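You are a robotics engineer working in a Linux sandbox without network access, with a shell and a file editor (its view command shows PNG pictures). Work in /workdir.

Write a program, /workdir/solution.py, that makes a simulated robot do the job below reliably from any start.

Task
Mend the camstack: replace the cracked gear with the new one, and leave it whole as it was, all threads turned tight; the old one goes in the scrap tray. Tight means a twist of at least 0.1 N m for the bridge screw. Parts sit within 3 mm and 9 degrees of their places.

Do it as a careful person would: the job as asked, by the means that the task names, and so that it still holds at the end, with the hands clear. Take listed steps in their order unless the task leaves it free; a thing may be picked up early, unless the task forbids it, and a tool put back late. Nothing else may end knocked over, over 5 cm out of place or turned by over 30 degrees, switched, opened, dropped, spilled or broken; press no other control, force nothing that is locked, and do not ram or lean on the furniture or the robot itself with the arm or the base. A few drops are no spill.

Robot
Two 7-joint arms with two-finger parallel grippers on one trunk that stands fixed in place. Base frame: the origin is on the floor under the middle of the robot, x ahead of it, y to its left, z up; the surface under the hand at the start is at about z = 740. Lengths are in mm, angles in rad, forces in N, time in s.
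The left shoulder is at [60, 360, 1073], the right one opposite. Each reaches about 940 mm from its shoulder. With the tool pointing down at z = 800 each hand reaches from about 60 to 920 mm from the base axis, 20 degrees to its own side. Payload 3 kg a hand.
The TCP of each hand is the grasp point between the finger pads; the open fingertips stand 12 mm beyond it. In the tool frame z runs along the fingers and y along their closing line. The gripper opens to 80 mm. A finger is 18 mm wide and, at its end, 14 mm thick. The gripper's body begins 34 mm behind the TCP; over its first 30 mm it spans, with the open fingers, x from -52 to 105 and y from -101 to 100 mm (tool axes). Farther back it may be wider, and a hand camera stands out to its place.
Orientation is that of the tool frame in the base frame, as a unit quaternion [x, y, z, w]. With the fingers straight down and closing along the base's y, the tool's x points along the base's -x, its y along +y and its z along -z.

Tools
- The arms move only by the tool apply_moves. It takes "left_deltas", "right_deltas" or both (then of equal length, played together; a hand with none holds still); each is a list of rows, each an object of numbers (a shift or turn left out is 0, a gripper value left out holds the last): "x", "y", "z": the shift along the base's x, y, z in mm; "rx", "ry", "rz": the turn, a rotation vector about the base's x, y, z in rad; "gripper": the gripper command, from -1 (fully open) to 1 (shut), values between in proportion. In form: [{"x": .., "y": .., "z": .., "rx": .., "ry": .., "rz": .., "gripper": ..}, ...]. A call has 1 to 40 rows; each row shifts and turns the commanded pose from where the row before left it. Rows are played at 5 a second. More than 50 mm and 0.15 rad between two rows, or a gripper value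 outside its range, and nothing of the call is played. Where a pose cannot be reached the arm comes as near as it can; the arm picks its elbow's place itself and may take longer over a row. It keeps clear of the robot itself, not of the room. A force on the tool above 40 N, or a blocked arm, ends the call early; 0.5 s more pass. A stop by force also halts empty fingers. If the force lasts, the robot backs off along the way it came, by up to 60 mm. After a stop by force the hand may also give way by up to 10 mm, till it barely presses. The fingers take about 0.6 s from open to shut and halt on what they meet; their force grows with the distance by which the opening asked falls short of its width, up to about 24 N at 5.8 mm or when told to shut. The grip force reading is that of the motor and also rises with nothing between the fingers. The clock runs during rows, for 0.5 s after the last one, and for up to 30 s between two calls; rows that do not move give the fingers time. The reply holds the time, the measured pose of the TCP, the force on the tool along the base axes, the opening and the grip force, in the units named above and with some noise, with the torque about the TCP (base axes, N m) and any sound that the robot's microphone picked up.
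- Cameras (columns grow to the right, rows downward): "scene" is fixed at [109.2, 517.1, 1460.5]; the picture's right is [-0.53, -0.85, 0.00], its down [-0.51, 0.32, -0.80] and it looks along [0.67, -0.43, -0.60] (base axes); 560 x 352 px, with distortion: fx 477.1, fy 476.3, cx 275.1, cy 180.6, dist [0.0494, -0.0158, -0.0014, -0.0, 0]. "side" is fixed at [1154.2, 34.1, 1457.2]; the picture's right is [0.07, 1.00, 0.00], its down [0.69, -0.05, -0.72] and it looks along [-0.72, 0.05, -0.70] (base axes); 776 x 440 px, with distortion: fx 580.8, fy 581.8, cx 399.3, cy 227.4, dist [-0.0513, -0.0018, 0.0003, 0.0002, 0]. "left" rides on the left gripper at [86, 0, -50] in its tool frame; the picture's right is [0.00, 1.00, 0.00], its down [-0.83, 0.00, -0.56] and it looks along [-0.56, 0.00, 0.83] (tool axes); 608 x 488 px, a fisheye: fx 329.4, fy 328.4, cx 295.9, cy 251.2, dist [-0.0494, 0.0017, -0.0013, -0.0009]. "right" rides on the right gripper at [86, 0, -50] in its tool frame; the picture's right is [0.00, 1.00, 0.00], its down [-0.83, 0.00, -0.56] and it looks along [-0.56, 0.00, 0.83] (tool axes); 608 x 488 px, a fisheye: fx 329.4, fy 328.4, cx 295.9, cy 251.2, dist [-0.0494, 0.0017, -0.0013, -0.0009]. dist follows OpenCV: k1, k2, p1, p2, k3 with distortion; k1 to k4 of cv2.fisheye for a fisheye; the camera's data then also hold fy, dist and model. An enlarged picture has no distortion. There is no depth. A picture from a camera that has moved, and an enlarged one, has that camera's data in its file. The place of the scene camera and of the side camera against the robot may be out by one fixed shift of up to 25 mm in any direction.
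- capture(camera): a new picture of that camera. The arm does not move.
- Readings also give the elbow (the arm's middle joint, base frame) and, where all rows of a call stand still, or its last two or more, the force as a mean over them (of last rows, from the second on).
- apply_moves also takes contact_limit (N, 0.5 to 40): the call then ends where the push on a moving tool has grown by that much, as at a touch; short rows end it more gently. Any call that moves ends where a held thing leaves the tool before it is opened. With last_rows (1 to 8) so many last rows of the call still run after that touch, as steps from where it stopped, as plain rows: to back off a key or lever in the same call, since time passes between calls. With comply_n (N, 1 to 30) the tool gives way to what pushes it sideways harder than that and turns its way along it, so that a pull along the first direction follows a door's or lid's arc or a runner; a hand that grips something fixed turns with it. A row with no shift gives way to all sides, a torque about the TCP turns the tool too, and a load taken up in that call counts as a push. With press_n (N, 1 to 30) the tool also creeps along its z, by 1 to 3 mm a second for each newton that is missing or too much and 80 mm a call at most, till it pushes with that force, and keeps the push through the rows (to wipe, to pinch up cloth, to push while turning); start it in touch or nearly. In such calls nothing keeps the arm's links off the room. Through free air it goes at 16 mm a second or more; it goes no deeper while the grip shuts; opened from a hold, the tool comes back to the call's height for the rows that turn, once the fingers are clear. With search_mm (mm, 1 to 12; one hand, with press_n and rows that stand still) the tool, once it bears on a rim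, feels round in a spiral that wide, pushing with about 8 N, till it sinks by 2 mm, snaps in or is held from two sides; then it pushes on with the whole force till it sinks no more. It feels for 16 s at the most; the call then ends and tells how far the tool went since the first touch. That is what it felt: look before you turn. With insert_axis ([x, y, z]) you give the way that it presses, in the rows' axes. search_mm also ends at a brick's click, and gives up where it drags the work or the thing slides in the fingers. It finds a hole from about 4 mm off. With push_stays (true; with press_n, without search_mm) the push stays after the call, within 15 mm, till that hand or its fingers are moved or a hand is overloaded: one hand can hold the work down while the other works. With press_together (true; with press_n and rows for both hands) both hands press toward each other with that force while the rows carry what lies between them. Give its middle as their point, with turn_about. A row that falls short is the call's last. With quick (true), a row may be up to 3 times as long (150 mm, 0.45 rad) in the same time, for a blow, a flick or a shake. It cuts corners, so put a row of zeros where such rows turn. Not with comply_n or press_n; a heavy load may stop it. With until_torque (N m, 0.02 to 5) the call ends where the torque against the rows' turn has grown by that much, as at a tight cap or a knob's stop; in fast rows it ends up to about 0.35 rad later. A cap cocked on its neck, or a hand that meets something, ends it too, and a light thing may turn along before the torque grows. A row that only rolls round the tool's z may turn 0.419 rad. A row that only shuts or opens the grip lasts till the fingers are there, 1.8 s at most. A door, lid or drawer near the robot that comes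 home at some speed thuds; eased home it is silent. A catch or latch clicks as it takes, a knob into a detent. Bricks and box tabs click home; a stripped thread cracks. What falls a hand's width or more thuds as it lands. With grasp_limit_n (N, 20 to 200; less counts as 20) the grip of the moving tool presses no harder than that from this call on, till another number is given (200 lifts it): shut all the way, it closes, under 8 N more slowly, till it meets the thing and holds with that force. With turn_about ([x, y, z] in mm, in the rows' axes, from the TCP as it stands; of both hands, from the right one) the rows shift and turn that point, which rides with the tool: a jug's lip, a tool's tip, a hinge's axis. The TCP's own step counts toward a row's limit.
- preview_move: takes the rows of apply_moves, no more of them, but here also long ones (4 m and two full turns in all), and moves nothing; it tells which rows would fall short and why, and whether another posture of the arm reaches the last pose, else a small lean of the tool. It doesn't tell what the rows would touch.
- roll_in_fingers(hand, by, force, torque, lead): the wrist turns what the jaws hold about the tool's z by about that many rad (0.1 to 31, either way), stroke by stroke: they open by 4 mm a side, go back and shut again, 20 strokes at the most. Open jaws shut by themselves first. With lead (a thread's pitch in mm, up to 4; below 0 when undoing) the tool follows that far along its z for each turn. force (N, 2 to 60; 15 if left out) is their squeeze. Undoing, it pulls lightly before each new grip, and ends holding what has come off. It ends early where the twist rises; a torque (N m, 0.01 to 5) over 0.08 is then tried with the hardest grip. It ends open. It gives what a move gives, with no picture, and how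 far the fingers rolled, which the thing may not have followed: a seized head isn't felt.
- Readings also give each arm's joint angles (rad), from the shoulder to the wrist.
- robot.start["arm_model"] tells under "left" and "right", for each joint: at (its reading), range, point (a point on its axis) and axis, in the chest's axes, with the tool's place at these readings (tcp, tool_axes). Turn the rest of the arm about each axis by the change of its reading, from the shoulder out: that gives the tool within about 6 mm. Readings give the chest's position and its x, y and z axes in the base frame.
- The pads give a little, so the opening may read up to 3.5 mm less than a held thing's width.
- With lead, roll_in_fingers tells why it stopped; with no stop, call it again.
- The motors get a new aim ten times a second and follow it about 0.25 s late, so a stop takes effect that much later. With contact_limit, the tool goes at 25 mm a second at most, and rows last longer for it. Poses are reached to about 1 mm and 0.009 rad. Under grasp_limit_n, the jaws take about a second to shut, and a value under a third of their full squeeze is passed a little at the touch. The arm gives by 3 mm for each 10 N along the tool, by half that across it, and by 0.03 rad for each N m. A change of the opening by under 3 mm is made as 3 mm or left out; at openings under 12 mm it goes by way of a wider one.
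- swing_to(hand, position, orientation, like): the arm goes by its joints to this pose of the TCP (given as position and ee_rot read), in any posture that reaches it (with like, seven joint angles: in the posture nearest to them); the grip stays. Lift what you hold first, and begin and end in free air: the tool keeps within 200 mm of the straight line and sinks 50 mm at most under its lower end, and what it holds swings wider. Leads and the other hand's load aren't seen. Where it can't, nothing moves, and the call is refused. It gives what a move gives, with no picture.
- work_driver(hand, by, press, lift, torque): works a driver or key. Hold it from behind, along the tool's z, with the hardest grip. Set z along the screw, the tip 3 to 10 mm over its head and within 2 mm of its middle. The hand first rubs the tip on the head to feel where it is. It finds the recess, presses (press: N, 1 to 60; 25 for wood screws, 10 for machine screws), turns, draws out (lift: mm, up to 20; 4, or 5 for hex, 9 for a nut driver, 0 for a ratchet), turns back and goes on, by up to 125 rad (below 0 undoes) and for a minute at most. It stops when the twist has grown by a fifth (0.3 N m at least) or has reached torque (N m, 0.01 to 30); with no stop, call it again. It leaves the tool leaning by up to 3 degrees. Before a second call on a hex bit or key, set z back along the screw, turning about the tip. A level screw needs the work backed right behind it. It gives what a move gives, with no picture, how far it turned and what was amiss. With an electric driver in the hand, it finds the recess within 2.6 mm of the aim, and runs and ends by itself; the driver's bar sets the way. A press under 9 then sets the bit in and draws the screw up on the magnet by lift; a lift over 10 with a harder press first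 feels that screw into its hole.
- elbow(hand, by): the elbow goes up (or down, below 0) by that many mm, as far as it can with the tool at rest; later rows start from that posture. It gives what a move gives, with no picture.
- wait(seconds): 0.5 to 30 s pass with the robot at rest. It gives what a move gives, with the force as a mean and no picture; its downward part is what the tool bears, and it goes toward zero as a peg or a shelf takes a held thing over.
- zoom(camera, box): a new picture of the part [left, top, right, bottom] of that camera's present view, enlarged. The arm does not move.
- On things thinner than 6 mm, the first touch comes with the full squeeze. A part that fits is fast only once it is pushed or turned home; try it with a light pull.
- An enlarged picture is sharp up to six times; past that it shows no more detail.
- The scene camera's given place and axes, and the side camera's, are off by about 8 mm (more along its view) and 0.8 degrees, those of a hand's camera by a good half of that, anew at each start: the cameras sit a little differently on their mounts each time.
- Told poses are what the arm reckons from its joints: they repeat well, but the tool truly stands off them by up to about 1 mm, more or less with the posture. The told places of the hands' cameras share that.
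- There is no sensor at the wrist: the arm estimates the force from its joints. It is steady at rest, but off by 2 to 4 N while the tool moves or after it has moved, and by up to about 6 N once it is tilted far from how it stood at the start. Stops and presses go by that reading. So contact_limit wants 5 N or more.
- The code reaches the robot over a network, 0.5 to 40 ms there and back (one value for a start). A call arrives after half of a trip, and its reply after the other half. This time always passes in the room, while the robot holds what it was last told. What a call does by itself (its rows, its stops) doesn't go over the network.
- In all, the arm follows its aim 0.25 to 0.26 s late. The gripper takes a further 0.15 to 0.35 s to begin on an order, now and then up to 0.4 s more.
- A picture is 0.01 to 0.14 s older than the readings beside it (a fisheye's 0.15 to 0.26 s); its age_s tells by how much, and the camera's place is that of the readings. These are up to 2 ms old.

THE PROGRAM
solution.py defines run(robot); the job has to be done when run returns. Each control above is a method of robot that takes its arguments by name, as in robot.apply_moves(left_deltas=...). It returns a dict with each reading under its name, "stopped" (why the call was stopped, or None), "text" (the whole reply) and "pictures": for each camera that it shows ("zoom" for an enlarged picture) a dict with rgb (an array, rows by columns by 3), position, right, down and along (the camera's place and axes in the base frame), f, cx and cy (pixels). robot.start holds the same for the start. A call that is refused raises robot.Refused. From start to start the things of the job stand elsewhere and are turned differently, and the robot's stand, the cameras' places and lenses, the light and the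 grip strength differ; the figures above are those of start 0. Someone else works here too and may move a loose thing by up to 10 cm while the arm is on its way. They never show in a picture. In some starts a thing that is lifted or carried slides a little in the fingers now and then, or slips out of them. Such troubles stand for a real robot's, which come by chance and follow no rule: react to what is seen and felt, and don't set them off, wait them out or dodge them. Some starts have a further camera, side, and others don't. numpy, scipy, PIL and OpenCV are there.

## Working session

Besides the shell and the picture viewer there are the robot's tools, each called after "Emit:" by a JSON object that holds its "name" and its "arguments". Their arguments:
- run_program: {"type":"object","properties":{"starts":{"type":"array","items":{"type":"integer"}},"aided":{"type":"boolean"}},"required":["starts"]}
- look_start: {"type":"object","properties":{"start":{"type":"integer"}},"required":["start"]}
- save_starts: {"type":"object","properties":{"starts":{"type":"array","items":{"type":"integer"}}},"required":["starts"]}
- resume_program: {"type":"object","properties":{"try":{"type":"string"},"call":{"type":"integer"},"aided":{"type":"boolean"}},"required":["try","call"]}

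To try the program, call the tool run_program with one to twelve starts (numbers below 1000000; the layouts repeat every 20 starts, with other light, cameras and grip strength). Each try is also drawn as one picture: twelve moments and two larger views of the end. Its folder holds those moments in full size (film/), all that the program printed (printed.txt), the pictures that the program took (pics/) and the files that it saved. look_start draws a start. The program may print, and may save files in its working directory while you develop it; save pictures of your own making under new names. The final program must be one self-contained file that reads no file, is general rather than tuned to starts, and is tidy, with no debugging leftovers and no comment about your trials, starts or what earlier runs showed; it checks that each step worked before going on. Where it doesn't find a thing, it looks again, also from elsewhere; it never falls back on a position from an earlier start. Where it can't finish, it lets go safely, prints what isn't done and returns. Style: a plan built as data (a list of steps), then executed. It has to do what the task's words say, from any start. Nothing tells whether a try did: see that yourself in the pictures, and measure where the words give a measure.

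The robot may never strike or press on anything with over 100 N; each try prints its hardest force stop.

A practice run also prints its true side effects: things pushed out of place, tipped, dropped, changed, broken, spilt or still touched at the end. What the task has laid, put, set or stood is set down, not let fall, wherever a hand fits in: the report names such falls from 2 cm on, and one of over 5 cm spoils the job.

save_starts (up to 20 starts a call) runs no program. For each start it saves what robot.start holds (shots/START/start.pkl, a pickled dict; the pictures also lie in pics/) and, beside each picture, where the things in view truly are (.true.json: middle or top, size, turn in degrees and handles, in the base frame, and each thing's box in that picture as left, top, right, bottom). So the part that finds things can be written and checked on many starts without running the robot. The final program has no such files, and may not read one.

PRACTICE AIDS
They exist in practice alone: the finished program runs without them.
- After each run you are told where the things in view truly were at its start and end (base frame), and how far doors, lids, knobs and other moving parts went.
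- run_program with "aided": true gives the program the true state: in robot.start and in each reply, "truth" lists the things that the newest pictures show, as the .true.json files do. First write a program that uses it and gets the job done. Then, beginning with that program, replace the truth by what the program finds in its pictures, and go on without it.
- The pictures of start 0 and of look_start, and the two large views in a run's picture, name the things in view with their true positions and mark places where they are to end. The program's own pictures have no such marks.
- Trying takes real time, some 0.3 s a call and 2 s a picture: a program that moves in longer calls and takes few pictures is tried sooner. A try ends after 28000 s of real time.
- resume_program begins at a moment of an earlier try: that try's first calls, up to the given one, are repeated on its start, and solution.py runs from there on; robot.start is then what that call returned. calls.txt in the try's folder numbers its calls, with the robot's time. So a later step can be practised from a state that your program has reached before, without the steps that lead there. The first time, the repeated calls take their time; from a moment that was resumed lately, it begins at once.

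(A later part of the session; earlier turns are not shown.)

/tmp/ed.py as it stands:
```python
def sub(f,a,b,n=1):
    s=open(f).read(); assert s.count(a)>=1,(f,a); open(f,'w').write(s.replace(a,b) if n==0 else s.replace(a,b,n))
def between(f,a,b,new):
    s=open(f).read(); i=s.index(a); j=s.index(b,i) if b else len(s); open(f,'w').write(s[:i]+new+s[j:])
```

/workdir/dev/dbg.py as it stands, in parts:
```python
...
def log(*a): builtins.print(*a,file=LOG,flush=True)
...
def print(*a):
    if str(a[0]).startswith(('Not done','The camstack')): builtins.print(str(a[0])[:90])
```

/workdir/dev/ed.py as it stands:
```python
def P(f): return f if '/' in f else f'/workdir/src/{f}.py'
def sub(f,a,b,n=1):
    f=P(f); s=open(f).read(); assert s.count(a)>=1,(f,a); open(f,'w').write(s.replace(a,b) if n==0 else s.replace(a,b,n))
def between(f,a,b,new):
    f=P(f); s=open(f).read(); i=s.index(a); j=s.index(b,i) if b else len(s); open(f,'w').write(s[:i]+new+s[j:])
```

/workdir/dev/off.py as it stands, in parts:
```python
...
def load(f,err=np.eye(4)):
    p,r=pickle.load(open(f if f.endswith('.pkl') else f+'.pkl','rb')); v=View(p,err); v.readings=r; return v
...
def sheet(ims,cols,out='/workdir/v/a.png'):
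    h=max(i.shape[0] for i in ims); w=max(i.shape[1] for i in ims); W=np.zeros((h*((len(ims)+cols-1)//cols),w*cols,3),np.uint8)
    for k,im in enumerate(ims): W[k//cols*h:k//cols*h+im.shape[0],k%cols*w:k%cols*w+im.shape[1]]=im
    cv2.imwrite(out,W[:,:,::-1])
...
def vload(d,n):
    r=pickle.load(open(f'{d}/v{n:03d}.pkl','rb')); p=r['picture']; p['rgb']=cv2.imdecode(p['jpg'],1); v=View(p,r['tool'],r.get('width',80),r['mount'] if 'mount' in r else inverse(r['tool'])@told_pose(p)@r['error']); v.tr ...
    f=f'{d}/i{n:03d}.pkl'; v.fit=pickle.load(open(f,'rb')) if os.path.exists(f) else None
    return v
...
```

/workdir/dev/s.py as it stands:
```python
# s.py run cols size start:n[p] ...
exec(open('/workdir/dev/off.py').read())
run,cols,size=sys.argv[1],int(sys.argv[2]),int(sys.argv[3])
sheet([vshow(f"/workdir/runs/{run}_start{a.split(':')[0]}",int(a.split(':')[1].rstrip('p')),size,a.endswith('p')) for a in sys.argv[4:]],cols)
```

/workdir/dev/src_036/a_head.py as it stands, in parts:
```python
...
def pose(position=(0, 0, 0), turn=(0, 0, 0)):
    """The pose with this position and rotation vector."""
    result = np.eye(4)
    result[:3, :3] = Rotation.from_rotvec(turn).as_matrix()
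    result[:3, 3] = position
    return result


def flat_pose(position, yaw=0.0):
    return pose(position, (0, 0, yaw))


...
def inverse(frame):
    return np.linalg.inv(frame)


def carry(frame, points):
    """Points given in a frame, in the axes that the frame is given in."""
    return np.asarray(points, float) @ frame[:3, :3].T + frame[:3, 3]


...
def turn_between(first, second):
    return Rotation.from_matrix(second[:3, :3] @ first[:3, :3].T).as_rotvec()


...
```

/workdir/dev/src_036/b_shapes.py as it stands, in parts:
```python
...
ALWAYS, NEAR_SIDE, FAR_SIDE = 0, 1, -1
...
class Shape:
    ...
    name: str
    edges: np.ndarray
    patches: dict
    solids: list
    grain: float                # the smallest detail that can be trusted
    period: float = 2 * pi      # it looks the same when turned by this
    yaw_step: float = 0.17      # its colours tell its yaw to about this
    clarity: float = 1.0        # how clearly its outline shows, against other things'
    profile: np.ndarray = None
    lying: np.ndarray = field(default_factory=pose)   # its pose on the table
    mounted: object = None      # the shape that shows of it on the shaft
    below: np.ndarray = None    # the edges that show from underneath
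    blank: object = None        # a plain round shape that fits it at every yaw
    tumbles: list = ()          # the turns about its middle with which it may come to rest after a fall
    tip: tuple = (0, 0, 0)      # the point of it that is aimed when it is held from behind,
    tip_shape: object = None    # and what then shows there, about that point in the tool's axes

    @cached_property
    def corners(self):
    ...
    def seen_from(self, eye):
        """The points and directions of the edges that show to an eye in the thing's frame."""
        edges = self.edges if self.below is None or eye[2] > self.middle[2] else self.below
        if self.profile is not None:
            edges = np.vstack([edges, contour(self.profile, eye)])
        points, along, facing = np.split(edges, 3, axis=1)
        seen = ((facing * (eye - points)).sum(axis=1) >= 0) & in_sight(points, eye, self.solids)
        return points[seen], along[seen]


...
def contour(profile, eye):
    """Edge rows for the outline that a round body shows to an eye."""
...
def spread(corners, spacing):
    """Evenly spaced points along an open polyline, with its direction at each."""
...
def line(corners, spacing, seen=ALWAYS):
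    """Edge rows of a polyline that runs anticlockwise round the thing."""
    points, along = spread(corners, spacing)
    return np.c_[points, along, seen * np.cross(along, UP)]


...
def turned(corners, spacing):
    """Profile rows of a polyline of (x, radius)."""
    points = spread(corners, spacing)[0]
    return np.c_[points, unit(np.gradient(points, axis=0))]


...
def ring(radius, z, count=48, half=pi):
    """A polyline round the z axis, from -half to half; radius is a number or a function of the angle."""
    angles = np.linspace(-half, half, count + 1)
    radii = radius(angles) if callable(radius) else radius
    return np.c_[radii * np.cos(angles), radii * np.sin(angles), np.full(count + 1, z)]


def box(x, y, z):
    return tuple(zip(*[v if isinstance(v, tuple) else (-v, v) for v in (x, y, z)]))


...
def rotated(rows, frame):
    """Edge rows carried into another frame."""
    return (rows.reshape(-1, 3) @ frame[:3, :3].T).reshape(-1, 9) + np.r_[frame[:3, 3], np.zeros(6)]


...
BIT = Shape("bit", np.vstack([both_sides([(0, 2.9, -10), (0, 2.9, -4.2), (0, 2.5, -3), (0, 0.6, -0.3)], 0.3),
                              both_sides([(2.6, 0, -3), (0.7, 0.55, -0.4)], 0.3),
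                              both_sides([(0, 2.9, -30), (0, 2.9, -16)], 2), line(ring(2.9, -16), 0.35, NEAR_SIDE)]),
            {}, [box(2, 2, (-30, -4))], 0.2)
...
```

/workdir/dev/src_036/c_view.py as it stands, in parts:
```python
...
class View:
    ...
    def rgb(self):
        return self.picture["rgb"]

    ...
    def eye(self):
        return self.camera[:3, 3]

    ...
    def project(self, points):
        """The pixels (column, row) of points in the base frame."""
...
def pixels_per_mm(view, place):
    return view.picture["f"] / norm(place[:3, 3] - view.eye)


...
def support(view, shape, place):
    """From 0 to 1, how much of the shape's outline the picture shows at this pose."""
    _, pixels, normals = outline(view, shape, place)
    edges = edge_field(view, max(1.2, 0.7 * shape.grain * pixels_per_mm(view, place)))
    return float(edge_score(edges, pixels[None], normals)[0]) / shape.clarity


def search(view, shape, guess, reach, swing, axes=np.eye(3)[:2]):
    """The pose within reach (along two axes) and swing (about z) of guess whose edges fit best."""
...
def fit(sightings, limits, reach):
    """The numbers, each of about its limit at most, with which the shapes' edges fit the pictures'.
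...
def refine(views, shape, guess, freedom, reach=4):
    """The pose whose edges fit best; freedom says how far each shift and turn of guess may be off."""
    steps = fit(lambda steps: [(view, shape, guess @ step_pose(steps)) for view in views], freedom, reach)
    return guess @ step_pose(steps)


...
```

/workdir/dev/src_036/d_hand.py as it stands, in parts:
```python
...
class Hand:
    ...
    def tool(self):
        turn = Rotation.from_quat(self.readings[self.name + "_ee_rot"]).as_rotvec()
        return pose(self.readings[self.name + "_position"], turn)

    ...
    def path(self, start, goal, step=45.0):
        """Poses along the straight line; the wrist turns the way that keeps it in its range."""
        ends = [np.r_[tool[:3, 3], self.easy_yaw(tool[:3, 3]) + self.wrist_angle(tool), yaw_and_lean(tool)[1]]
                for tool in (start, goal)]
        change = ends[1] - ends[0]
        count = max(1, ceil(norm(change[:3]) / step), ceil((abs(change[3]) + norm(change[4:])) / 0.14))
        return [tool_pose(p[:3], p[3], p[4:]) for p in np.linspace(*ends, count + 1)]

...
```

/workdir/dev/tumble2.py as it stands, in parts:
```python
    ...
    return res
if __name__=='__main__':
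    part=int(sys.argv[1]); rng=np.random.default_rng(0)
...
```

```bash
cd /workdir; sed -n '/FAILED take out the right screw : the right screw has left/,/== step 9/p' runs/036_start63/log.txt | grep -v ' mv ' | cut -c1-200; for s in 61 66; do echo; sed -n '/FAILED put in the right screw : the right screw has left/,/== step 24/p' runs/036_start$s/log.txt | grep -v ' mv ' | cut -c1-200; done
```

```text
!! FAILED take out the right screw : the right screw has left the fingers t 523.3
    v037 l inspect screw block 0.77 OK (671.0 370.8 740.4 y0.3) moved [1.  0.8 0. ] [0.  0.  0.3] 
    v038 l inspect right screw 0.17 NO (648.4 371.7 742.9 y-51.3) moved [-2.6  1.   0. ] [ 0.   0.  -7.3] 
    v039 l inspect right screw 0.19 NO (678.4 2.6 823.4 y-73.1) moved [-2.   5.2  0. ] [0.  0.  2.2] 
  > hunt fallen screw
    v042 examine fallen screw from (682.0 210.0 745.4 y0.0) 0.73 OK [681.2 208.2 743.5] y144 t11 flat 
  > move_aside fallen screw
   pick left fallen screw (673.9 213.4 753.0 y-35.8 l0.0)
    v043 l inspect fallen screw 0.99 OK (681.6 209.2 745.0 y144.3) moved [0.4 1.  0.1] [-0.   0.   0.1] 
   picked w 3.4
  > set_aside left
    v044 l inspect fallen screw 0.52 OK g8/15(0.33) (546.7 15.5 774.3 y134.0) moved [  5.9  -4.6 -10.2] [  6.7   6.8 -10.5]  in tool [-16.4  -0.4  18. ]
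    v045 l inspect fallen screw 1.04 OK (532.2 21.9 744.9 y151.4) moved [-7.8  1.9  0. ] [-1.2  0.8  6.8] 
!! FAILED take out the right screw : the fallen screw cannot be taken as it has to be t 571.1
  > move_aside fallen screw
  > drag fallen screw
!! FAILED take out the right screw : the fallen screw first had to be drawn clear t 585.7
  > hunt fallen screw
    v048 examine fallen screw from (528.0 26.0 745.4 y0.0) 0.87 OK [527.2  23.2 743.6] y153 t13 flat 
   pick right fallen screw (519.2 27.3 753.0 y-27.0 l0.0)
    v049 r inspect fallen screw 1.01 OK (526.9 25.5 744.8 y152.8) moved [-0.3  2.3 -0.1] [ 0.  -0.  -0.1] 
   picked w 3.4
  > hand_over right right screw  
    v050 l inspect screw block 0.86 OK (671.0 369.9 740.4 y0.2) moved [ 0.  -0.9  0. ] [ 0.   0.  -0.2] 
    v051 l inspect held screw 0.67 OK g0/7(0.67) (661.0 369.0 771.3 y135.9) moved [ 1.3 -1.2 -0. ] [-0.7 -1.   0. ]  in tool [-1.8  0.1 23.5]
    feel 0.32
    v052 l inspect held screw 0.76 OK g1/2(0.68) (659.7 369.8 759.0 y136.1) moved [-0.3  0.2 -0.1] [ 1.   1.1 -0. ]  in tool [-1.4  0.1 23.9]
    v053 l inspect screw block 0.71 OK (671.3 369.7 740.4 y-0.3) moved [ 0.3 -0.3  0. ] [ 0.   0.  -0.5] 
    v054 l inspect right screw 0.67 OK (652.5 370.3 742.9 y-63.3) moved [1.2 0.5 0. ] [  0.    0.  -19.3] 
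== step 9 take off the bridge t 656.6 call 231

!! FAILED put in the right screw : the right screw has left the fingers t 1065.7
    v089 l inspect screw block 0.97 OK (723.3 324.1 739.2 y-0.5) moved [ 8.3 -0.9  0. ] [ 0.   0.  -0.6] 
    v090 l inspect right screw 0.15 NO (699.0 324.0 741.7 y-49.0) moved [-4.3 -0.3  0. ] [ 0.   0.  -0.8] 
    v091 l inspect right screw 0.19 NO (730.9 -47.5 822.2 y-80.6) moved [0.7 5.3 0. ] [ 0.  0. -4.] 
  > hunt fallen screw
        joint 4 margin 0.00 [-0.47 -0.27  0.05  3.04  0.04  0.38  0.09]
        joint 4 margin 0.01 [-0.48 -0.26  0.06  3.03  0.03  0.38  0.1 ]
        joint 4 margin 0.01 [-0.48 -0.27  0.05  3.03  0.03  0.39  0.1 ]
        joint 4 margin 0.01 [-0.18 -0.28 -0.33  3.03 -0.24  0.39 -1.53]
        joint 4 margin 0.01 [-0.18 -0.27 -0.33  3.02 -0.24  0.38 -1.53]
    v094 examine fallen screw from (334.0 -488.0 744.2 y0.0) 0.19 NO [ 341.2 -481.8  740.2] y-179 t14 flat 
        joint 4 margin 0.01 [-0.18 -0.28 -0.33  3.02 -0.24  0.39 -1.53]
    v097 examine fallen screw from (700.0 224.0 744.2 y0.0) 0.65 OK [702.  225.9 743.3] y114 t13 flat 
  > move_aside fallen screw
   pick left fallen screw (698.4 234.2 751.8 y-66.2 l0.0)
    v098 l inspect fallen screw 1.12 OK (701.8 226.0 743.7 y113.9) moved [-0.2  0.1 -0. ] [-0.   0.   0.1] 
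   picked w 3.3
  > set_aside left
    v099 l inspect fallen screw 0.73 OK g5/6(0.02) (595.7 -28.0 782.0 y-155.1) moved [-4.6 -7.6 -1.5] [-0.9  2.2 -0.9]  in tool [-1.5 -4.3  9.3]
    v100 l inspect fallen screw 0.88 OK (607.1 -16.2 743.7 y-152.2) moved [ 7.1  3.8 -0. ] [-0.4 -0.2  2.1] 
   pick right fallen screw (599.1 -20.3 751.8 y27.7 l0.5)
    v101 r inspect fallen screw 0.92 OK (609.9 -16.7 743.7 y-155.4) moved [ 2.8 -0.5  0. ] [ 0.6  0.3 -3.1] 
   picked w 3.3
  > hand_over right right screw  
    v102 l inspect held screw 0.64 OK g0/7(0.64) (729.7 -13.3 850.5 y105.8) moved [ 0.5 -1.1 -0. ] [-1.  -0.6  0. ]  in tool [-1.2  0.1 23.5]
    feel 2.1
    v103 l inspect held screw 0.83 OK (730.3 -13.5 838.5 y105.9) moved [ 0.4 -1.4  0. ] [2.2 0.3 0. ]  in tool [-2.6  0.2 25.6]
    v104 l inspect bridge 0.82 OK (729.5 -1.1 822.2 y0.9) moved [-0.1 -0.3  0. ] [0.  0.  0.2] 
    feel 4.2
== step 24 run in the right screw t 1187.7 call 505

!! FAILED put in the right screw : the right screw has left the fingers t 1218.5
    v099 l inspect screw block 0.93 OK (671.8 318.3 740.1 y-0.4) moved [1.8 3.3 0. ] [0.  0.  0.4] 
    v100 l inspect right screw 0.17 NO (646.5 322.9 742.6 y-49.5) moved [-5.3  4.4  0. ] [ 0.   0.  -0.5] 
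    v101 l inspect right screw 0.19 NO (680.2 -46.3 823.1 y-78.1) moved [0.1 6.1 0. ] [0.  0.  0.5] 
  > hunt fallen screw
    v104 examine fallen screw from (668.0 222.0 745.1 y0.0) 1.01 OK [671.1 219.7 744.6] y-7 t14 flat 
  > move_aside fallen screw
   pick left fallen screw (680.0 218.6 752.7 y-6.8 l0.0)
    v105 l inspect fallen screw 0.86 OK (671.3 219.9 744.6 y-8.2) moved [ 0.2  0.2 -0. ] [-0.3  0.  -1.3] 
   picked w 3.5
  > set_aside left
    v106 l inspect fallen screw 0.67 OK g5/15(0.35) (507.9 80.3 775.2 y-10.5) moved [ 7.9 -0.5 -9. ] [-0.7  0.9 -1.8]  in tool [ 1.8  1.1 16.9]
    v107 l inspect fallen screw 1.11 OK (496.7 80.0 744.4 y-9.1) moved [-3.3 -0.  -0.2] [-0.2  0.  -0.8] 
   pick right fallen screw (505.6 78.6 752.7 y171.0 l0.2)
    v108 r inspect fallen screw 0.99 OK (496.5 80.1 744.7 y-8.8) moved [-0.3  0.2  0.1] [ 0.1 -0.   0.3] 
   picked w 3.2
  > hand_over right right screw  
    v109 l inspect held screw 0.84 OK (681.4 -12.4 851.3 y103.8) moved [ 0.7 -1.5  0. ] [ 0.4  0.4 -0. ]  in tool [-1.6  0.3 23.5]
    feel -1.8
    v110 l inspect held screw 0.78 OK (680.1 -9.2 839.1 y104.3) moved [-0.7  2.6  0. ] [1.1 0.9 0. ]  in tool [ 1.1  0.2 21.7]
    v111 l inspect bridge 0.75 OK (680.4 0.3 823.1 y-1.1) moved [-0.1  0.7  0. ] [ 0.   0.  -0.6] 
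    feel 4.2
== step 24 run in the right screw t 1322.4 call 543
```

```bash
cd /workdir; cat > /tmp/st.py <<'E'
import sys,re,glob,collections,numpy as np
S=collections.defaultdict(list)
for r in sys.argv[1:]:
  for f in sorted(glob.glob(f'/workdir/runs/{r}*/log.txt')):
    for l in open(f):
        m=re.match(r'\s+v(\d+) . inspect (.*?) (-?\d\.\d\d) (OK|NO)',l)
        if m: S[m[2]+(' (held)' if 'in tool' in l else '')].append((float(m[3]),m[4],f.split('start')[1].split('/')[0]+':'+str(int(m[1]))))
for k,v in sorted(S.items()):
    v.sort(); q=[x[0] for x in v if x[1]=='OK']
    print(k,len(v),'med %.2f'%np.median(q or [0]),'| NO',[(x[0],x[2]) for x in v if x[1]=='NO'][-5:],'| low',[(x[0],x[2]) for x in v if x[1]=='OK'][:5])
E
python3 /tmp/st.py 036; grep -h 'inspect bit' runs/036_start66/log.txt | cut -c1-160;  python3 dev/s.py 036 4 380 66:26 66:27 66:29 66:30 66:33 66:34 66:36 66:37
```

```text
bit (held) 115 med 0.79 | NO [(0.4, '66:29')] | low [(0.47, '66:26'), (0.48, '66:27'), (0.48, '66:34'), (0.49, '66:30'), (0.49, '66:36')]
blue cam 48 med 0.93 | NO [] | low [(0.87, '69:56'), (0.88, '62:85'), (0.9, '71:76'), (0.92, '60:74'), (0.92, '61:44')]
blue cam (held) 24 med 0.81 | NO [] | low [(0.78, '62:86'), (0.78, '63:90'), (0.78, '71:45'), (0.79, '62:45'), (0.79, '65:46')]
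bridge 118 med 0.84 | NO [(0.21, '71:86')] | low [(0.61, '66:32'), (0.69, '62:94'), (0.72, '61:22'), (0.72, '61:86'), (0.73, '61:111')]
bridge (held) 25 med 0.89 | NO [] | low [(0.74, '62:42'), (0.82, '65:77'), (0.82, '69:92'), (0.83, '63:94'), (0.84, '64:81')]
camstack 12 med 0.90 | NO [] | low [(0.88, '64:6'), (0.88, '70:6'), (0.89, '62:6'), (0.89, '65:6'), (0.89, '66:6')]
cracked gear 45 med 0.82 | NO [] | low [(0.74, '61:124'), (0.76, '61:122'), (0.79, '69:125'), (0.8, '61:58'), (0.8, '62:116')]
cracked gear (held) 22 med 0.81 | NO [] | low [(0.61, '66:130'), (0.64, '67:112'), (0.66, '65:105'), (0.67, '64:109'), (0.68, '62:117')]
fallen screw 10 med 0.99 | NO [] | low [(0.48, '71:124'), (0.86, '66:105'), (0.88, '61:100'), (0.92, '61:101'), (0.99, '63:43')]
fallen screw (held) 3 med 0.67 | NO [] | low [(0.52, '63:44'), (0.67, '66:106'), (0.73, '61:99')]
finger pads 24 med 0.88 | NO [] | low [(0.78, '70:2'), (0.83, '62:2'), (0.83, '65:4'), (0.84, '62:4'), (0.85, '63:2')]
green cam 49 med 0.90 | NO [] | low [(0.83, '71:49'), (0.83, '71:71'), (0.84, '62:82'), (0.86, '62:47'), (0.86, '70:54')]
green cam (held) 24 med 0.81 | NO [] | low [(0.77, '62:83'), (0.78, '65:49'), (0.79, '63:87'), (0.79, '64:49'), (0.79, '71:72')]
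held screw (held) 99 med 0.76 | NO [(0.4, '71:83'), (0.43, '71:82'), (0.44, '71:92'), (0.45, '71:95')] | low [(0.45, '71:84'), (0.46, '71:94'), (0.47, '71:91'), (0.49, '71:85'), (0.49, '71:98')]
leaflet 12 med 0.83 | NO [] | low [(0.76, '63:11'), (0.78, '60:11'), (0.78, '62:11'), (0.81, '61:11'), (0.82, '66:11')]
left screw 26 med 0.72 | NO [(0.2, '71:111'), (0.41, '71:107'), (0.44, '71:110')] | low [(0.67, '63:35'), (0.68, '62:35'), (0.68, '62:91'), (0.69, '69:94'), (0.69, '71:35')]
new gear 51 med 0.83 | NO [] | low [(0.53, '61:67'), (0.62, '68:64'), (0.63, '66:13'), (0.65, '70:69'), (0.65, '71:64')]
new gear (held) 19 med 0.71 | NO [] | low [(0.66, '66:73'), (0.68, '62:72'), (0.69, '62:73'), (0.69, '66:76'), (0.7, '61:66')]
red cam 50 med 0.85 | NO [] | low [(0.77, '61:70'), (0.77, '63:82'), (0.77, '71:67'), (0.78, '64:69'), (0.78, '65:65')]
red cam (held) 25 med 0.79 | NO [(0.27, '63:69')] | low [(0.67, '62:58'), (0.69, '62:76'), (0.7, '62:77'), (0.74, '65:64'), (0.74, '70:71')]
right screw 28 med 0.72 | NO [(0.17, '63:38'), (0.17, '66:100'), (0.19, '61:91'), (0.19, '63:39'), (0.19, '66:101')] | low [(0.64, '65:40'), (0.67, '63:54'), (0.68, '68:84'), (0.7, '60:40'), (0.7, '62:40')]
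scrap tray 33 med 0.89 | NO [] | low [(0.61, '61:14'), (0.62, '61:126'), (0.65, '61:121'), (0.84, '63:125'), (0.84, '63:130')]
screw block 68 med 0.84 | NO [] | low [(0.66, '71:39'), (0.68, '62:39'), (0.7, '71:99'), (0.71, '63:53'), (0.72, '70:43')]
screwdriver 68 med 0.81 | NO [] | low [(0.72, '66:126'), (0.73, '62:17'), (0.73, '63:15'), (0.74, '67:17'), (0.76, '62:30')]
screwdriver (held) 48 med 0.73 | NO [] | low [(0.58, '67:106'), (0.63, '71:28'), (0.65, '64:94'), (0.66, '62:111'), (0.66, '70:115')]
yellow cam 49 med 0.94 | NO [] | low [(0.87, '61:50'), (0.88, '62:81'), (0.88, '69:62'), (0.88, '71:70'), (0.89, '62:79')]
yellow cam (held) 24 med 0.84 | NO [] | low [(0.81, '62:51'), (0.81, '64:71'), (0.81, '70:56'), (0.82, '63:66'), (0.82, '63:84')]
    v026 l inspect bit 0.47 OK g0/7(0.47) (680.7 5.2 851.5 y73.2) moved [ 0.1 -3.9  0. ] [  1.1  -0.5 -32.1]  in tool [ -2.4  -0.9 170. ]
    v027 l inspect bit 0.48 OK g6/7(0.45) (684.0 -6.2 840.9 y107.2) moved [  5.2 -18.5   2.5] [-13.6  -3.4   1.2]  in tool [-21.6  -1.  167. ]
    v029 l inspect bit 0.40 NO g1/7(0.25) (552.2 2.0 869.5 y110.5) moved [-6.6 19.9  1.6] [3.5 0.4 0.7]  in tool [ -0.7  -0.5 168.2]
    v030 l inspect bit 0.49 OK g0/7(0.49) (686.8 15.8 850.8 y93.0) moved [6.5 4.5 0. ] [  2.2   1.2 -12.6]  in tool [-19.1   6.4 167. ]
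    v031 l inspect bit 0.54 OK g1/7(0.45) (667.0 27.5 837.7 y104.7) moved [-12.2  17.3  -1.1] [ 3.9  1.4 -1. ]  in tool [  0.8  -0.7 164.7]
    v033 l inspect bit 0.61 OK g1/7(0.50) (678.8 -7.2 851.4 y143.5) moved [-1.2  4.   0.5] [ 0.8  1.5 39.5]  in tool [  5.   -0.9 164.2]
    v034 l inspect bit 0.48 OK g0/7(0.48) (680.7 -15.8 838.6 y105.8) moved [ 1.6 -5.3 -0. ] [-1.7 -0.6  1.6]  in tool [ -0.6  -0.7 169.4]
    v036 l inspect bit 0.49 OK g0/7(0.49) (679.3 -12.3 851.1 y69.4) moved [-0.5 -1.   0. ] [  0.3  -0.5 -34.7]  in tool [ -1.4  -1.4 169.4]
    v037 l inspect bit 0.65 OK g1/7(0.56) (679.0 -6.1 839.5 y68.1) moved [-0.5  4.9  0.3] [  2.3  -0.7 -36. ]  in tool [  3.5  -0.6 169. ]
    v039 l inspect bit 0.52 OK g0/7(0.52) (560.1 -22.2 869.2 y112.2) moved [ 1.  -3.4  0.1] [-0.7 -1.   2.5]  in tool [ -0.   -0.8 169. ]
    v116 l inspect bit 0.59 OK g0/7(0.59) (679.1 9.8 851.0 y82.0) moved [-0.4 -1.3 -0. ] [ -0.3   1.3 -23.5]  in tool [ -1.6  -0.9 170. ]
    v117 l inspect bit 0.71 OK g0/7(0.71) (680.0 11.2 838.6 y82.5) moved [-0.2  0.2  0. ] [ -0.3   1.5 -23. ]  in tool [ -1.3  -1.  169.8]
    v119 l inspect bit 0.71 OK g0/7(0.71) (679.3 -8.9 851.7 y82.2) moved [-1.   1.7 -0. ] [  0.1   1.6 -21.7]  in tool [  0.6  -1.6 169.8]
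    v120 l inspect bit 0.73 OK (680.3 -10.3 838.8 y79.9) moved [0.  0.4 0. ] [  1.2   0.5 -24. ]  in tool [  1.   -1.4 169.5]
    v122 l inspect bit 0.68 OK g0/7(0.68) (558.6 -16.8 868.2 y86.7) moved [-0.6  1.1 -0. ] [  1.6   0.4 -23.5]  in tool [  2.2  -1.6 169.5]
```

View /workdir/v/a.png

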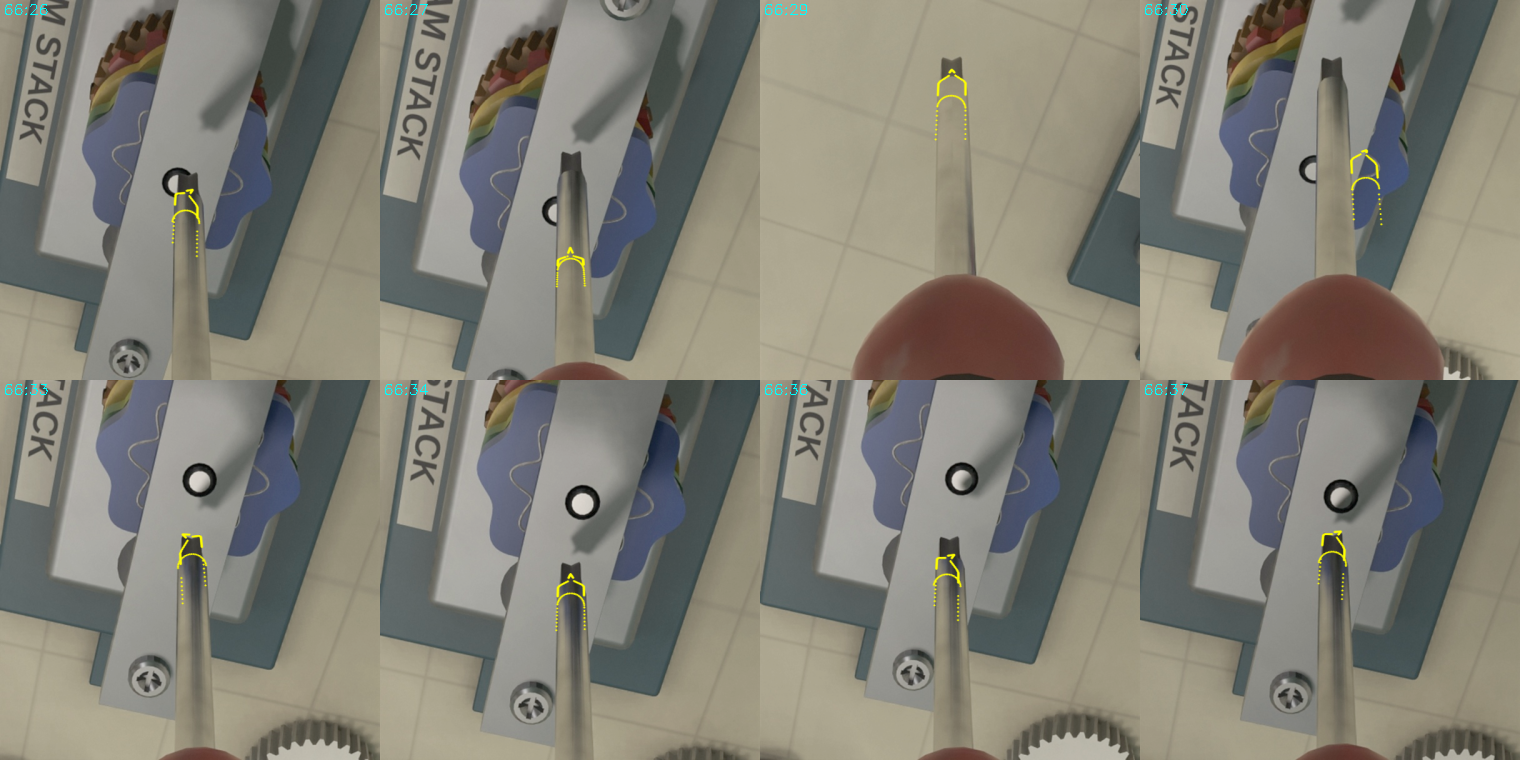

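```bash
cd /workdir; sed -n '30,80p' dev/off.py; cat > /tmp/t.py <<'E'
exec(open('/workdir/dev/off.py').read())
ims=[]
for a in '66:29 66:34 66:39 66:122 66:120 61:21 64:27 62:112'.split():
    s,n=a.split(':'); d=f'runs/036_start{s}'
    n=int(n)
    while not(os.path.exists(f'{d}/i{n:03d}.pkl') and pickle.load(open(f'{d}/i{n:03d}.pkl','rb'))['shape']=='bit'): n+=1
    v=vload(d,n); c=v.project(carry(v.fit['place'],(0,0,-5))); h=int(11*pixels_per_mm(v,v.fit['place'])); c=np.int32(c)
    im=v.rgb[max(0,c[1]-h):c[1]+h,c[0]-h:c[0]+h]; print(a,n,v.rgb.shape,h)
    ims.append(cv2.resize((255*(im/255.)**.7).astype(np.uint8),(380,380),interpolation=cv2.INTER_CUBIC))
sheet(ims,4)
E
python3 /tmp/t.py
```

```text
    P=[refine([v],shape,search(v,shape,guess,22,0.08))[0] for v in views]
    A=np.vstack([np.c_[np.eye(2),-v.camera[:2,:3]] for v in views]); b=np.concatenate([p[:2,3]-guess[:2,3] for p in P])
    x=np.linalg.lstsq(np.vstack([A,np.c_[np.zeros((3,2)),0.1*np.eye(3)]]),np.r_[b,0,0,0],rcond=None)[0]
    g=flat_pose(guess[:3,3]+[x[0],x[1],0],np.mean([yaw_of(p) for p in P])); e=pose(x[2:])
    for reach in (10,3):
        g,ch=refine([v.moved(e) for v in views],shape,g,FLAT,CAM,reach); e=e@ch
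    return g,e
SHAPES={x.name:x for x in (*CAMS,NEW_GEAR,OLD_GEAR,CAMSTACK,BRIDGE,DRIVER,BIT,PADS,HELD_SCREW,*SCREWS,TRAY,BLOCK,LEAFLET,FRAME,FALLEN_SCREW)}
def vload(d,n):
    r=pickle.load(open(f'{d}/v{n:03d}.pkl','rb')); p=r['picture']; p['rgb']=cv2.imdecode(p['jpg'],1); v=View(p,r['tool'],r.get('width',80),r['mount'] if 'mount' in r else inverse(r['tool'])@told_pose(p)@r['error']); v.truth=r['truth']; v.hand=r['hand']
    f=f'{d}/i{n:03d}.pkl'; v.fit=pickle.load(open(f,'rb')) if os.path.exists(f) else None
    return v
def vshow(d,n,size=400,plain=False):
    v=vload(d,n); im=(255*(v.rgb/255.)**0.75).astype(np.uint8)
    if v.fit and not plain: im=overlay(v,SHAPES[v.fit['shape']],v.fit['place'],im=im)
    im=cv2.resize(im,(size,size*im.shape[0]//im.shape[1]),interpolation=cv2.INTER_AREA); cv2.putText(im,f"{d.split('start')[-1]}:{n}",(3,14),0,0.5,(0,255,255),1); return im
Still running in the background as job /tmp/bash_jobs.1000/55d479e53c28 (pid 13402).
```

View /workdir/v/a.png

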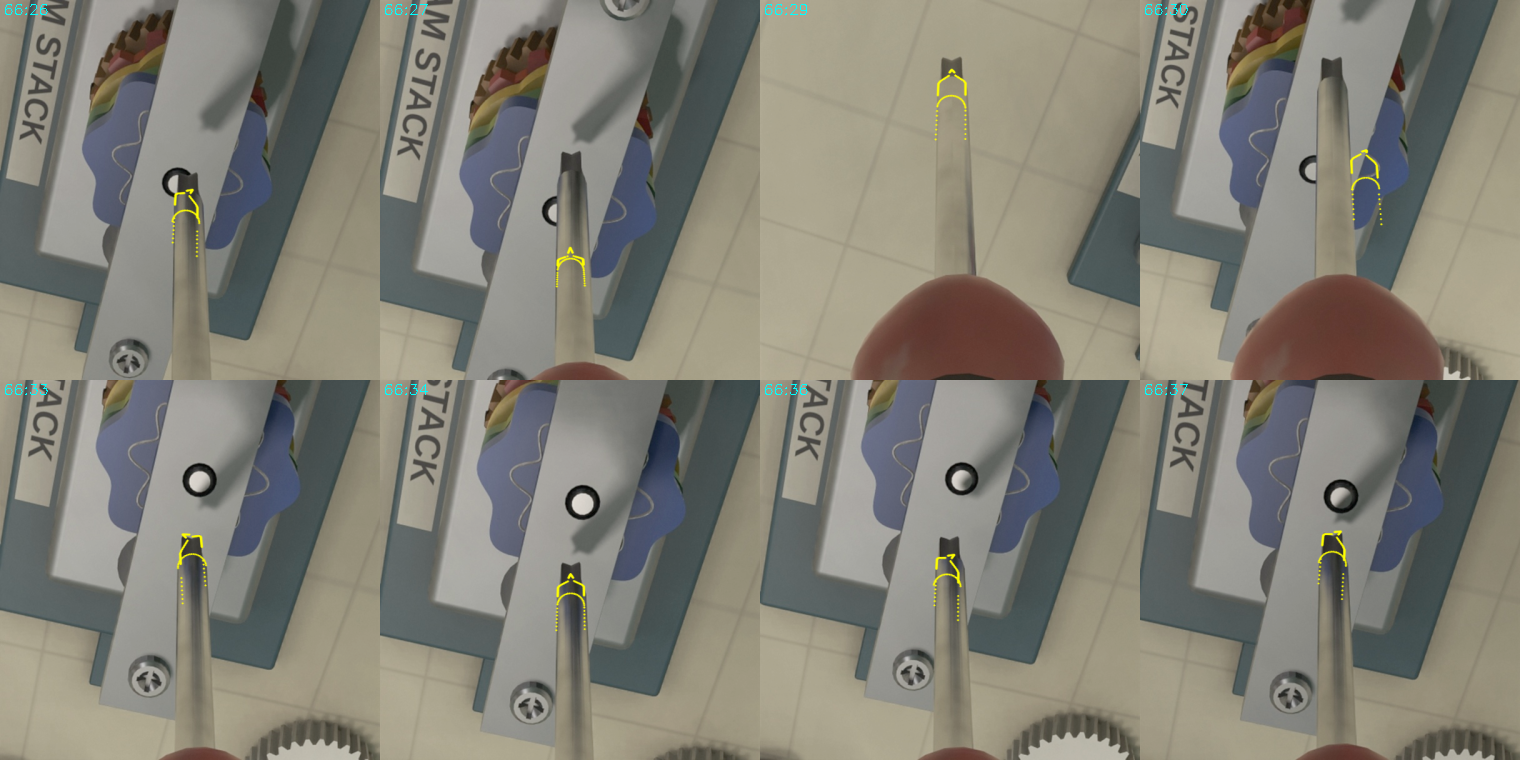

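```bash
cd /workdir; kill -- -$(cat /tmp/bash_jobs.1000/55d479e53c28/pid); cat > /tmp/t.py <<'E'
exec(open('/workdir/dev/off.py').read())
def bits(s): return [int(f[-7:-4]) for f in sorted(glob.glob(f'runs/036_start{s}/i*.pkl')) if pickle.load(open(f,'rb'))['shape']=='bit']
ims=[]
for a in '66:29 66:34 66:39 66:122 66:120 61:0 64:1 62:-1'.split():
    s,n=a.split(':'); d=f'runs/036_start{s}'; n=int(n)
    if n<5: n=bits(s)[n]
    v=vload(d,n); c=v.project(carry(v.fit['place'],(0,0,-5))); h=int(9*pixels_per_mm(v,v.fit['place'])); c=np.int32(c)
    im=v.rgb[max(0,c[1]-h):c[1]+h,c[0]-h:c[0]+h]; print(a,n,v.rgb.shape,h)
    ims.append(cv2.resize((255*(im/255.)**.7).astype(np.uint8),(380,380),interpolation=cv2.INTER_CUBIC))
sheet(ims,4)
E
timeout 100 python3 /tmp/t.py
```

```text
66:29 29 (608, 608, 3) 64
66:34 34 (608, 608, 3) 61
66:39 39 (608, 608, 3) 61
66:122 122 (608, 608, 3) 62
66:120 120 (608, 608, 3) 62
61:0 20 (608, 608, 3) 61
64:1 21 (608, 608, 3) 61
62:-1 109 (608, 608, 3) 61
```

View /workdir/v/a.png

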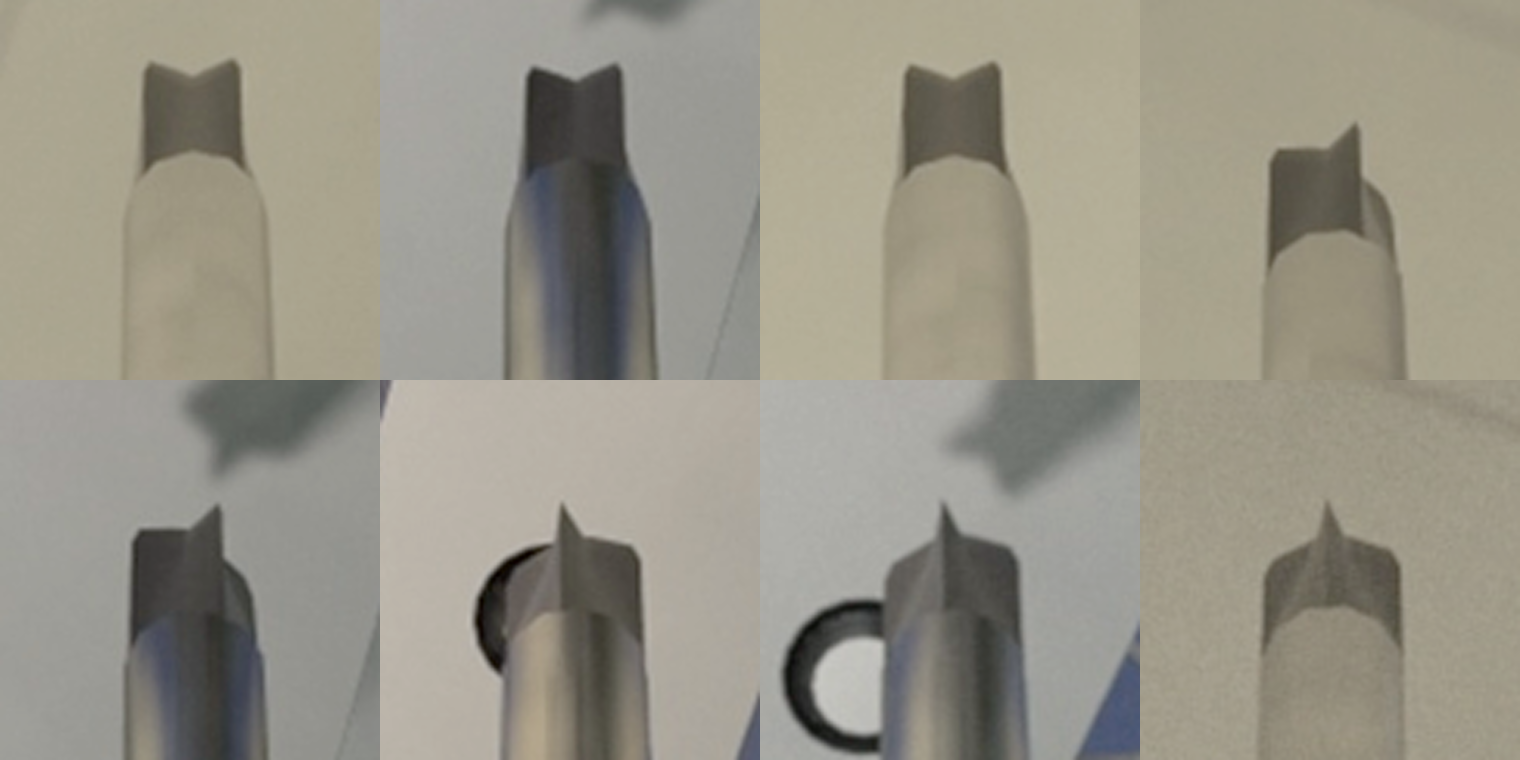

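```bash
cd /workdir
cat > /tmp/e.py <<'E'
exec(open('/workdir/dev/ed.py').read())
sub('b_shapes','''    profile: np.ndarray = None
''','''    profile: np.ndarray = None
    spindle: np.ndarray = field(default_factory=pose)   # the frame of the profile
''')
sub('b_shapes','''            edges = np.vstack([edges, contour(self.profile, eye)])
''','''            edges = np.vstack([edges, rotated(contour(self.profile, carry(inverse(self.spindle), eye)), self.spindle)])
''')
E
python3 /tmp/e.py
cat > /tmp/t.py <<'E'
exec(open('/workdir/dev/off.py').read())
def wing(side,P):
    rs,zs,rv,zv,zc=P
    points,along=spread([(2.9,0,-10),(2.9,0,zc),(rs,0,zs),(rv,side*rv,zv)],0.3)
    return np.c_[points,along,0*points+(0.2,side,0)]
def mk(P):
    e=np.vstack([rotated(wing(s,P),flat_pose((0,0,0),a*pi/2)) for s in(1,-1) for a in range(4)]+[line(ring(2.9,-16),0.35,NEAR_SIDE)])
    return replace(BIT,edges=e,solids=[box(3.6,1.25,(-17,-2.5)),box(1.25,3.6,(-17,-2.5))],profile=turned([(-30,2.9),(-16,2.9)],2),spindle=pose(turn=(0,-pi/2,0)))
def bits(d): return [int(f[-7:-4]) for f in sorted(glob.glob(d+'/i*.pkl')) if pickle.load(open(f,'rb'))['shape']=='bit']
if __name__=='__main__':
  V=[vload('runs/036_start66',n) for n in (29,34,39,122,120,37)]+[vload(f'runs/036_start{s}',bits(f'runs/036_start{s}')[k]) for s,k in((61,0),(64,1),(62,-1),(63,3),(65,6),(68,7),(69,4),(70,2))]
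  S=mk((2.5,-3,.65,-2.5,-4.2)); PL=[]
  for v in V:
    g=v.tool@pose(carry(inverse(v.tool),v.fit['place'][:3,3]))
    PL.append(refine([v],S,search(v,S,g,8,pi/4,v.tool[:3,:2].T),(2,2,0,.1,.1,.3)))
  def ev(P,show=False):
    S=mk(P); pl=[refine([v],S,p,(2,2,0,.1,.1,.3),2) for v,p in zip(V,PL)]; q=[support(v,S,p) for v,p in zip(V,pl)]
    if show:
        for v,p,s in zip(V,pl,q): print('%.2f'%s,'old %.2f'%support(v,BIT,v.fit['place']),(inverse(v.tool)@(p-v.fit['place']))[:3,3].round(2),np.degrees(turn_between(np.eye(4),inverse(v.tool)@p)).round(1))
    return np.mean(q)
  P=np.array((2.5,-3,.65,-2.5,-4.2)); b=ev(P,True)
  for it in range(2):
    for i,st in enumerate((.15,.4,.15,.6,.5)):
        for sg in(1,-1):
            for _ in range(4):
                Q=P.copy(); Q[i]+=sg*st/(it+1); s=ev(Q)
                if s<=b+.001: break
                P,b=Q,s
    print(P,b,flush=True)
  ev(P,True)
E
timeout 500 python3 /tmp/t.py
```

```text
0.68 old 0.40 [ 3.33 -0.    0.  ] [ 1.   0.3 41.3]
0.85 old 0.47 [ 3.63 -0.19  0.  ] [  0.9   1.4 -42.5]
0.73 old 0.53 [ 3.54 -0.2  -0.  ] [  0.6   1.4 -43.9]
0.86 old 0.68 [ 0.21 -0.11  0.  ] [ 1.2  1.7 25. ]
0.85 old 0.73 [ 0.1   0.03 -0.  ] [ 0.5  1.4 26.5]
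0.78 old 0.65 [-0.1  -0.29  0.  ] [ 0.3  1.  42.4]
0.79 old 0.76 [ 0.08  0.   -0.  ] [  0.5   0.9 -12.1]
0.77 old 0.71 [ 0.1  -0.14 -0.  ] [ 0.2  1.5 -9.6]
0.82 old 0.85 [ 0.09 -0.03 -0.  ] [-1.   1.4 -6.8]
0.82 old 0.84 [ 0.11 -0.05 -0.  ] [ 0.4  0.7 -8.8]
0.73 old 0.71 [ 0.05 -0.03  0.  ] [-0.7  0.3 -8.6]
0.82 old 0.75 [ 0.08 -0.14 -0.  ] [  0.5   0.8 -11. ]
0.85 old 0.86 [ 0.09 -0.09 -0.  ] [  0.1   1.1 -10. ]
0.79 old 0.80 [ 0.08 -0.07 -0.  ] [-0.2  1.  -6.1]
[ 2.5 -3.   0.8 -2.5 -4.2] 0.8083071466709036
[ 2.5 -3.   0.8 -2.5 -4.2] 0.8083071466709036
0.67 old 0.40 [3.26 0.   0.  ] [ 0.9  0.1 41.2]
0.85 old 0.47 [ 3.48 -0.18  0.  ] [  1.1   0.9 -42.5]
0.72 old 0.53 [ 3.44 -0.2   0.  ] [  0.7   1.1 -43.9]
0.86 old 0.68 [ 0.11 -0.11  0.  ] [ 1.2  1.4 25. ]
0.86 old 0.73 [-0.01  0.04  0.  ] [ 0.5  1.1 26.4]
0.77 old 0.65 [-0.17 -0.29  0.  ] [ 0.1  0.7 42.3]
0.82 old 0.76 [-0.08  0.    0.  ] [  0.6   0.4 -12.2]
0.80 old 0.71 [-0.02 -0.12  0.  ] [ 0.2  1.1 -9.8]
0.83 old 0.85 [-0.08 -0.04  0.  ] [-1.   0.9 -6.8]
0.86 old 0.84 [-0.03 -0.06  0.  ] [ 0.4  0.2 -8.8]
0.76 old 0.71 [-0.08 -0.04  0.  ] [-0.7 -0.1 -8.6]
0.84 old 0.75 [-0.07 -0.12  0.  ] [  0.5   0.3 -11.2]
0.86 old 0.86 [-0.06 -0.07  0.  ] [ 0.1  0.5 -9.5]
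0.82 old 0.80 [-0.09 -0.07  0.  ] [-0.1  0.4 -6. ]
```

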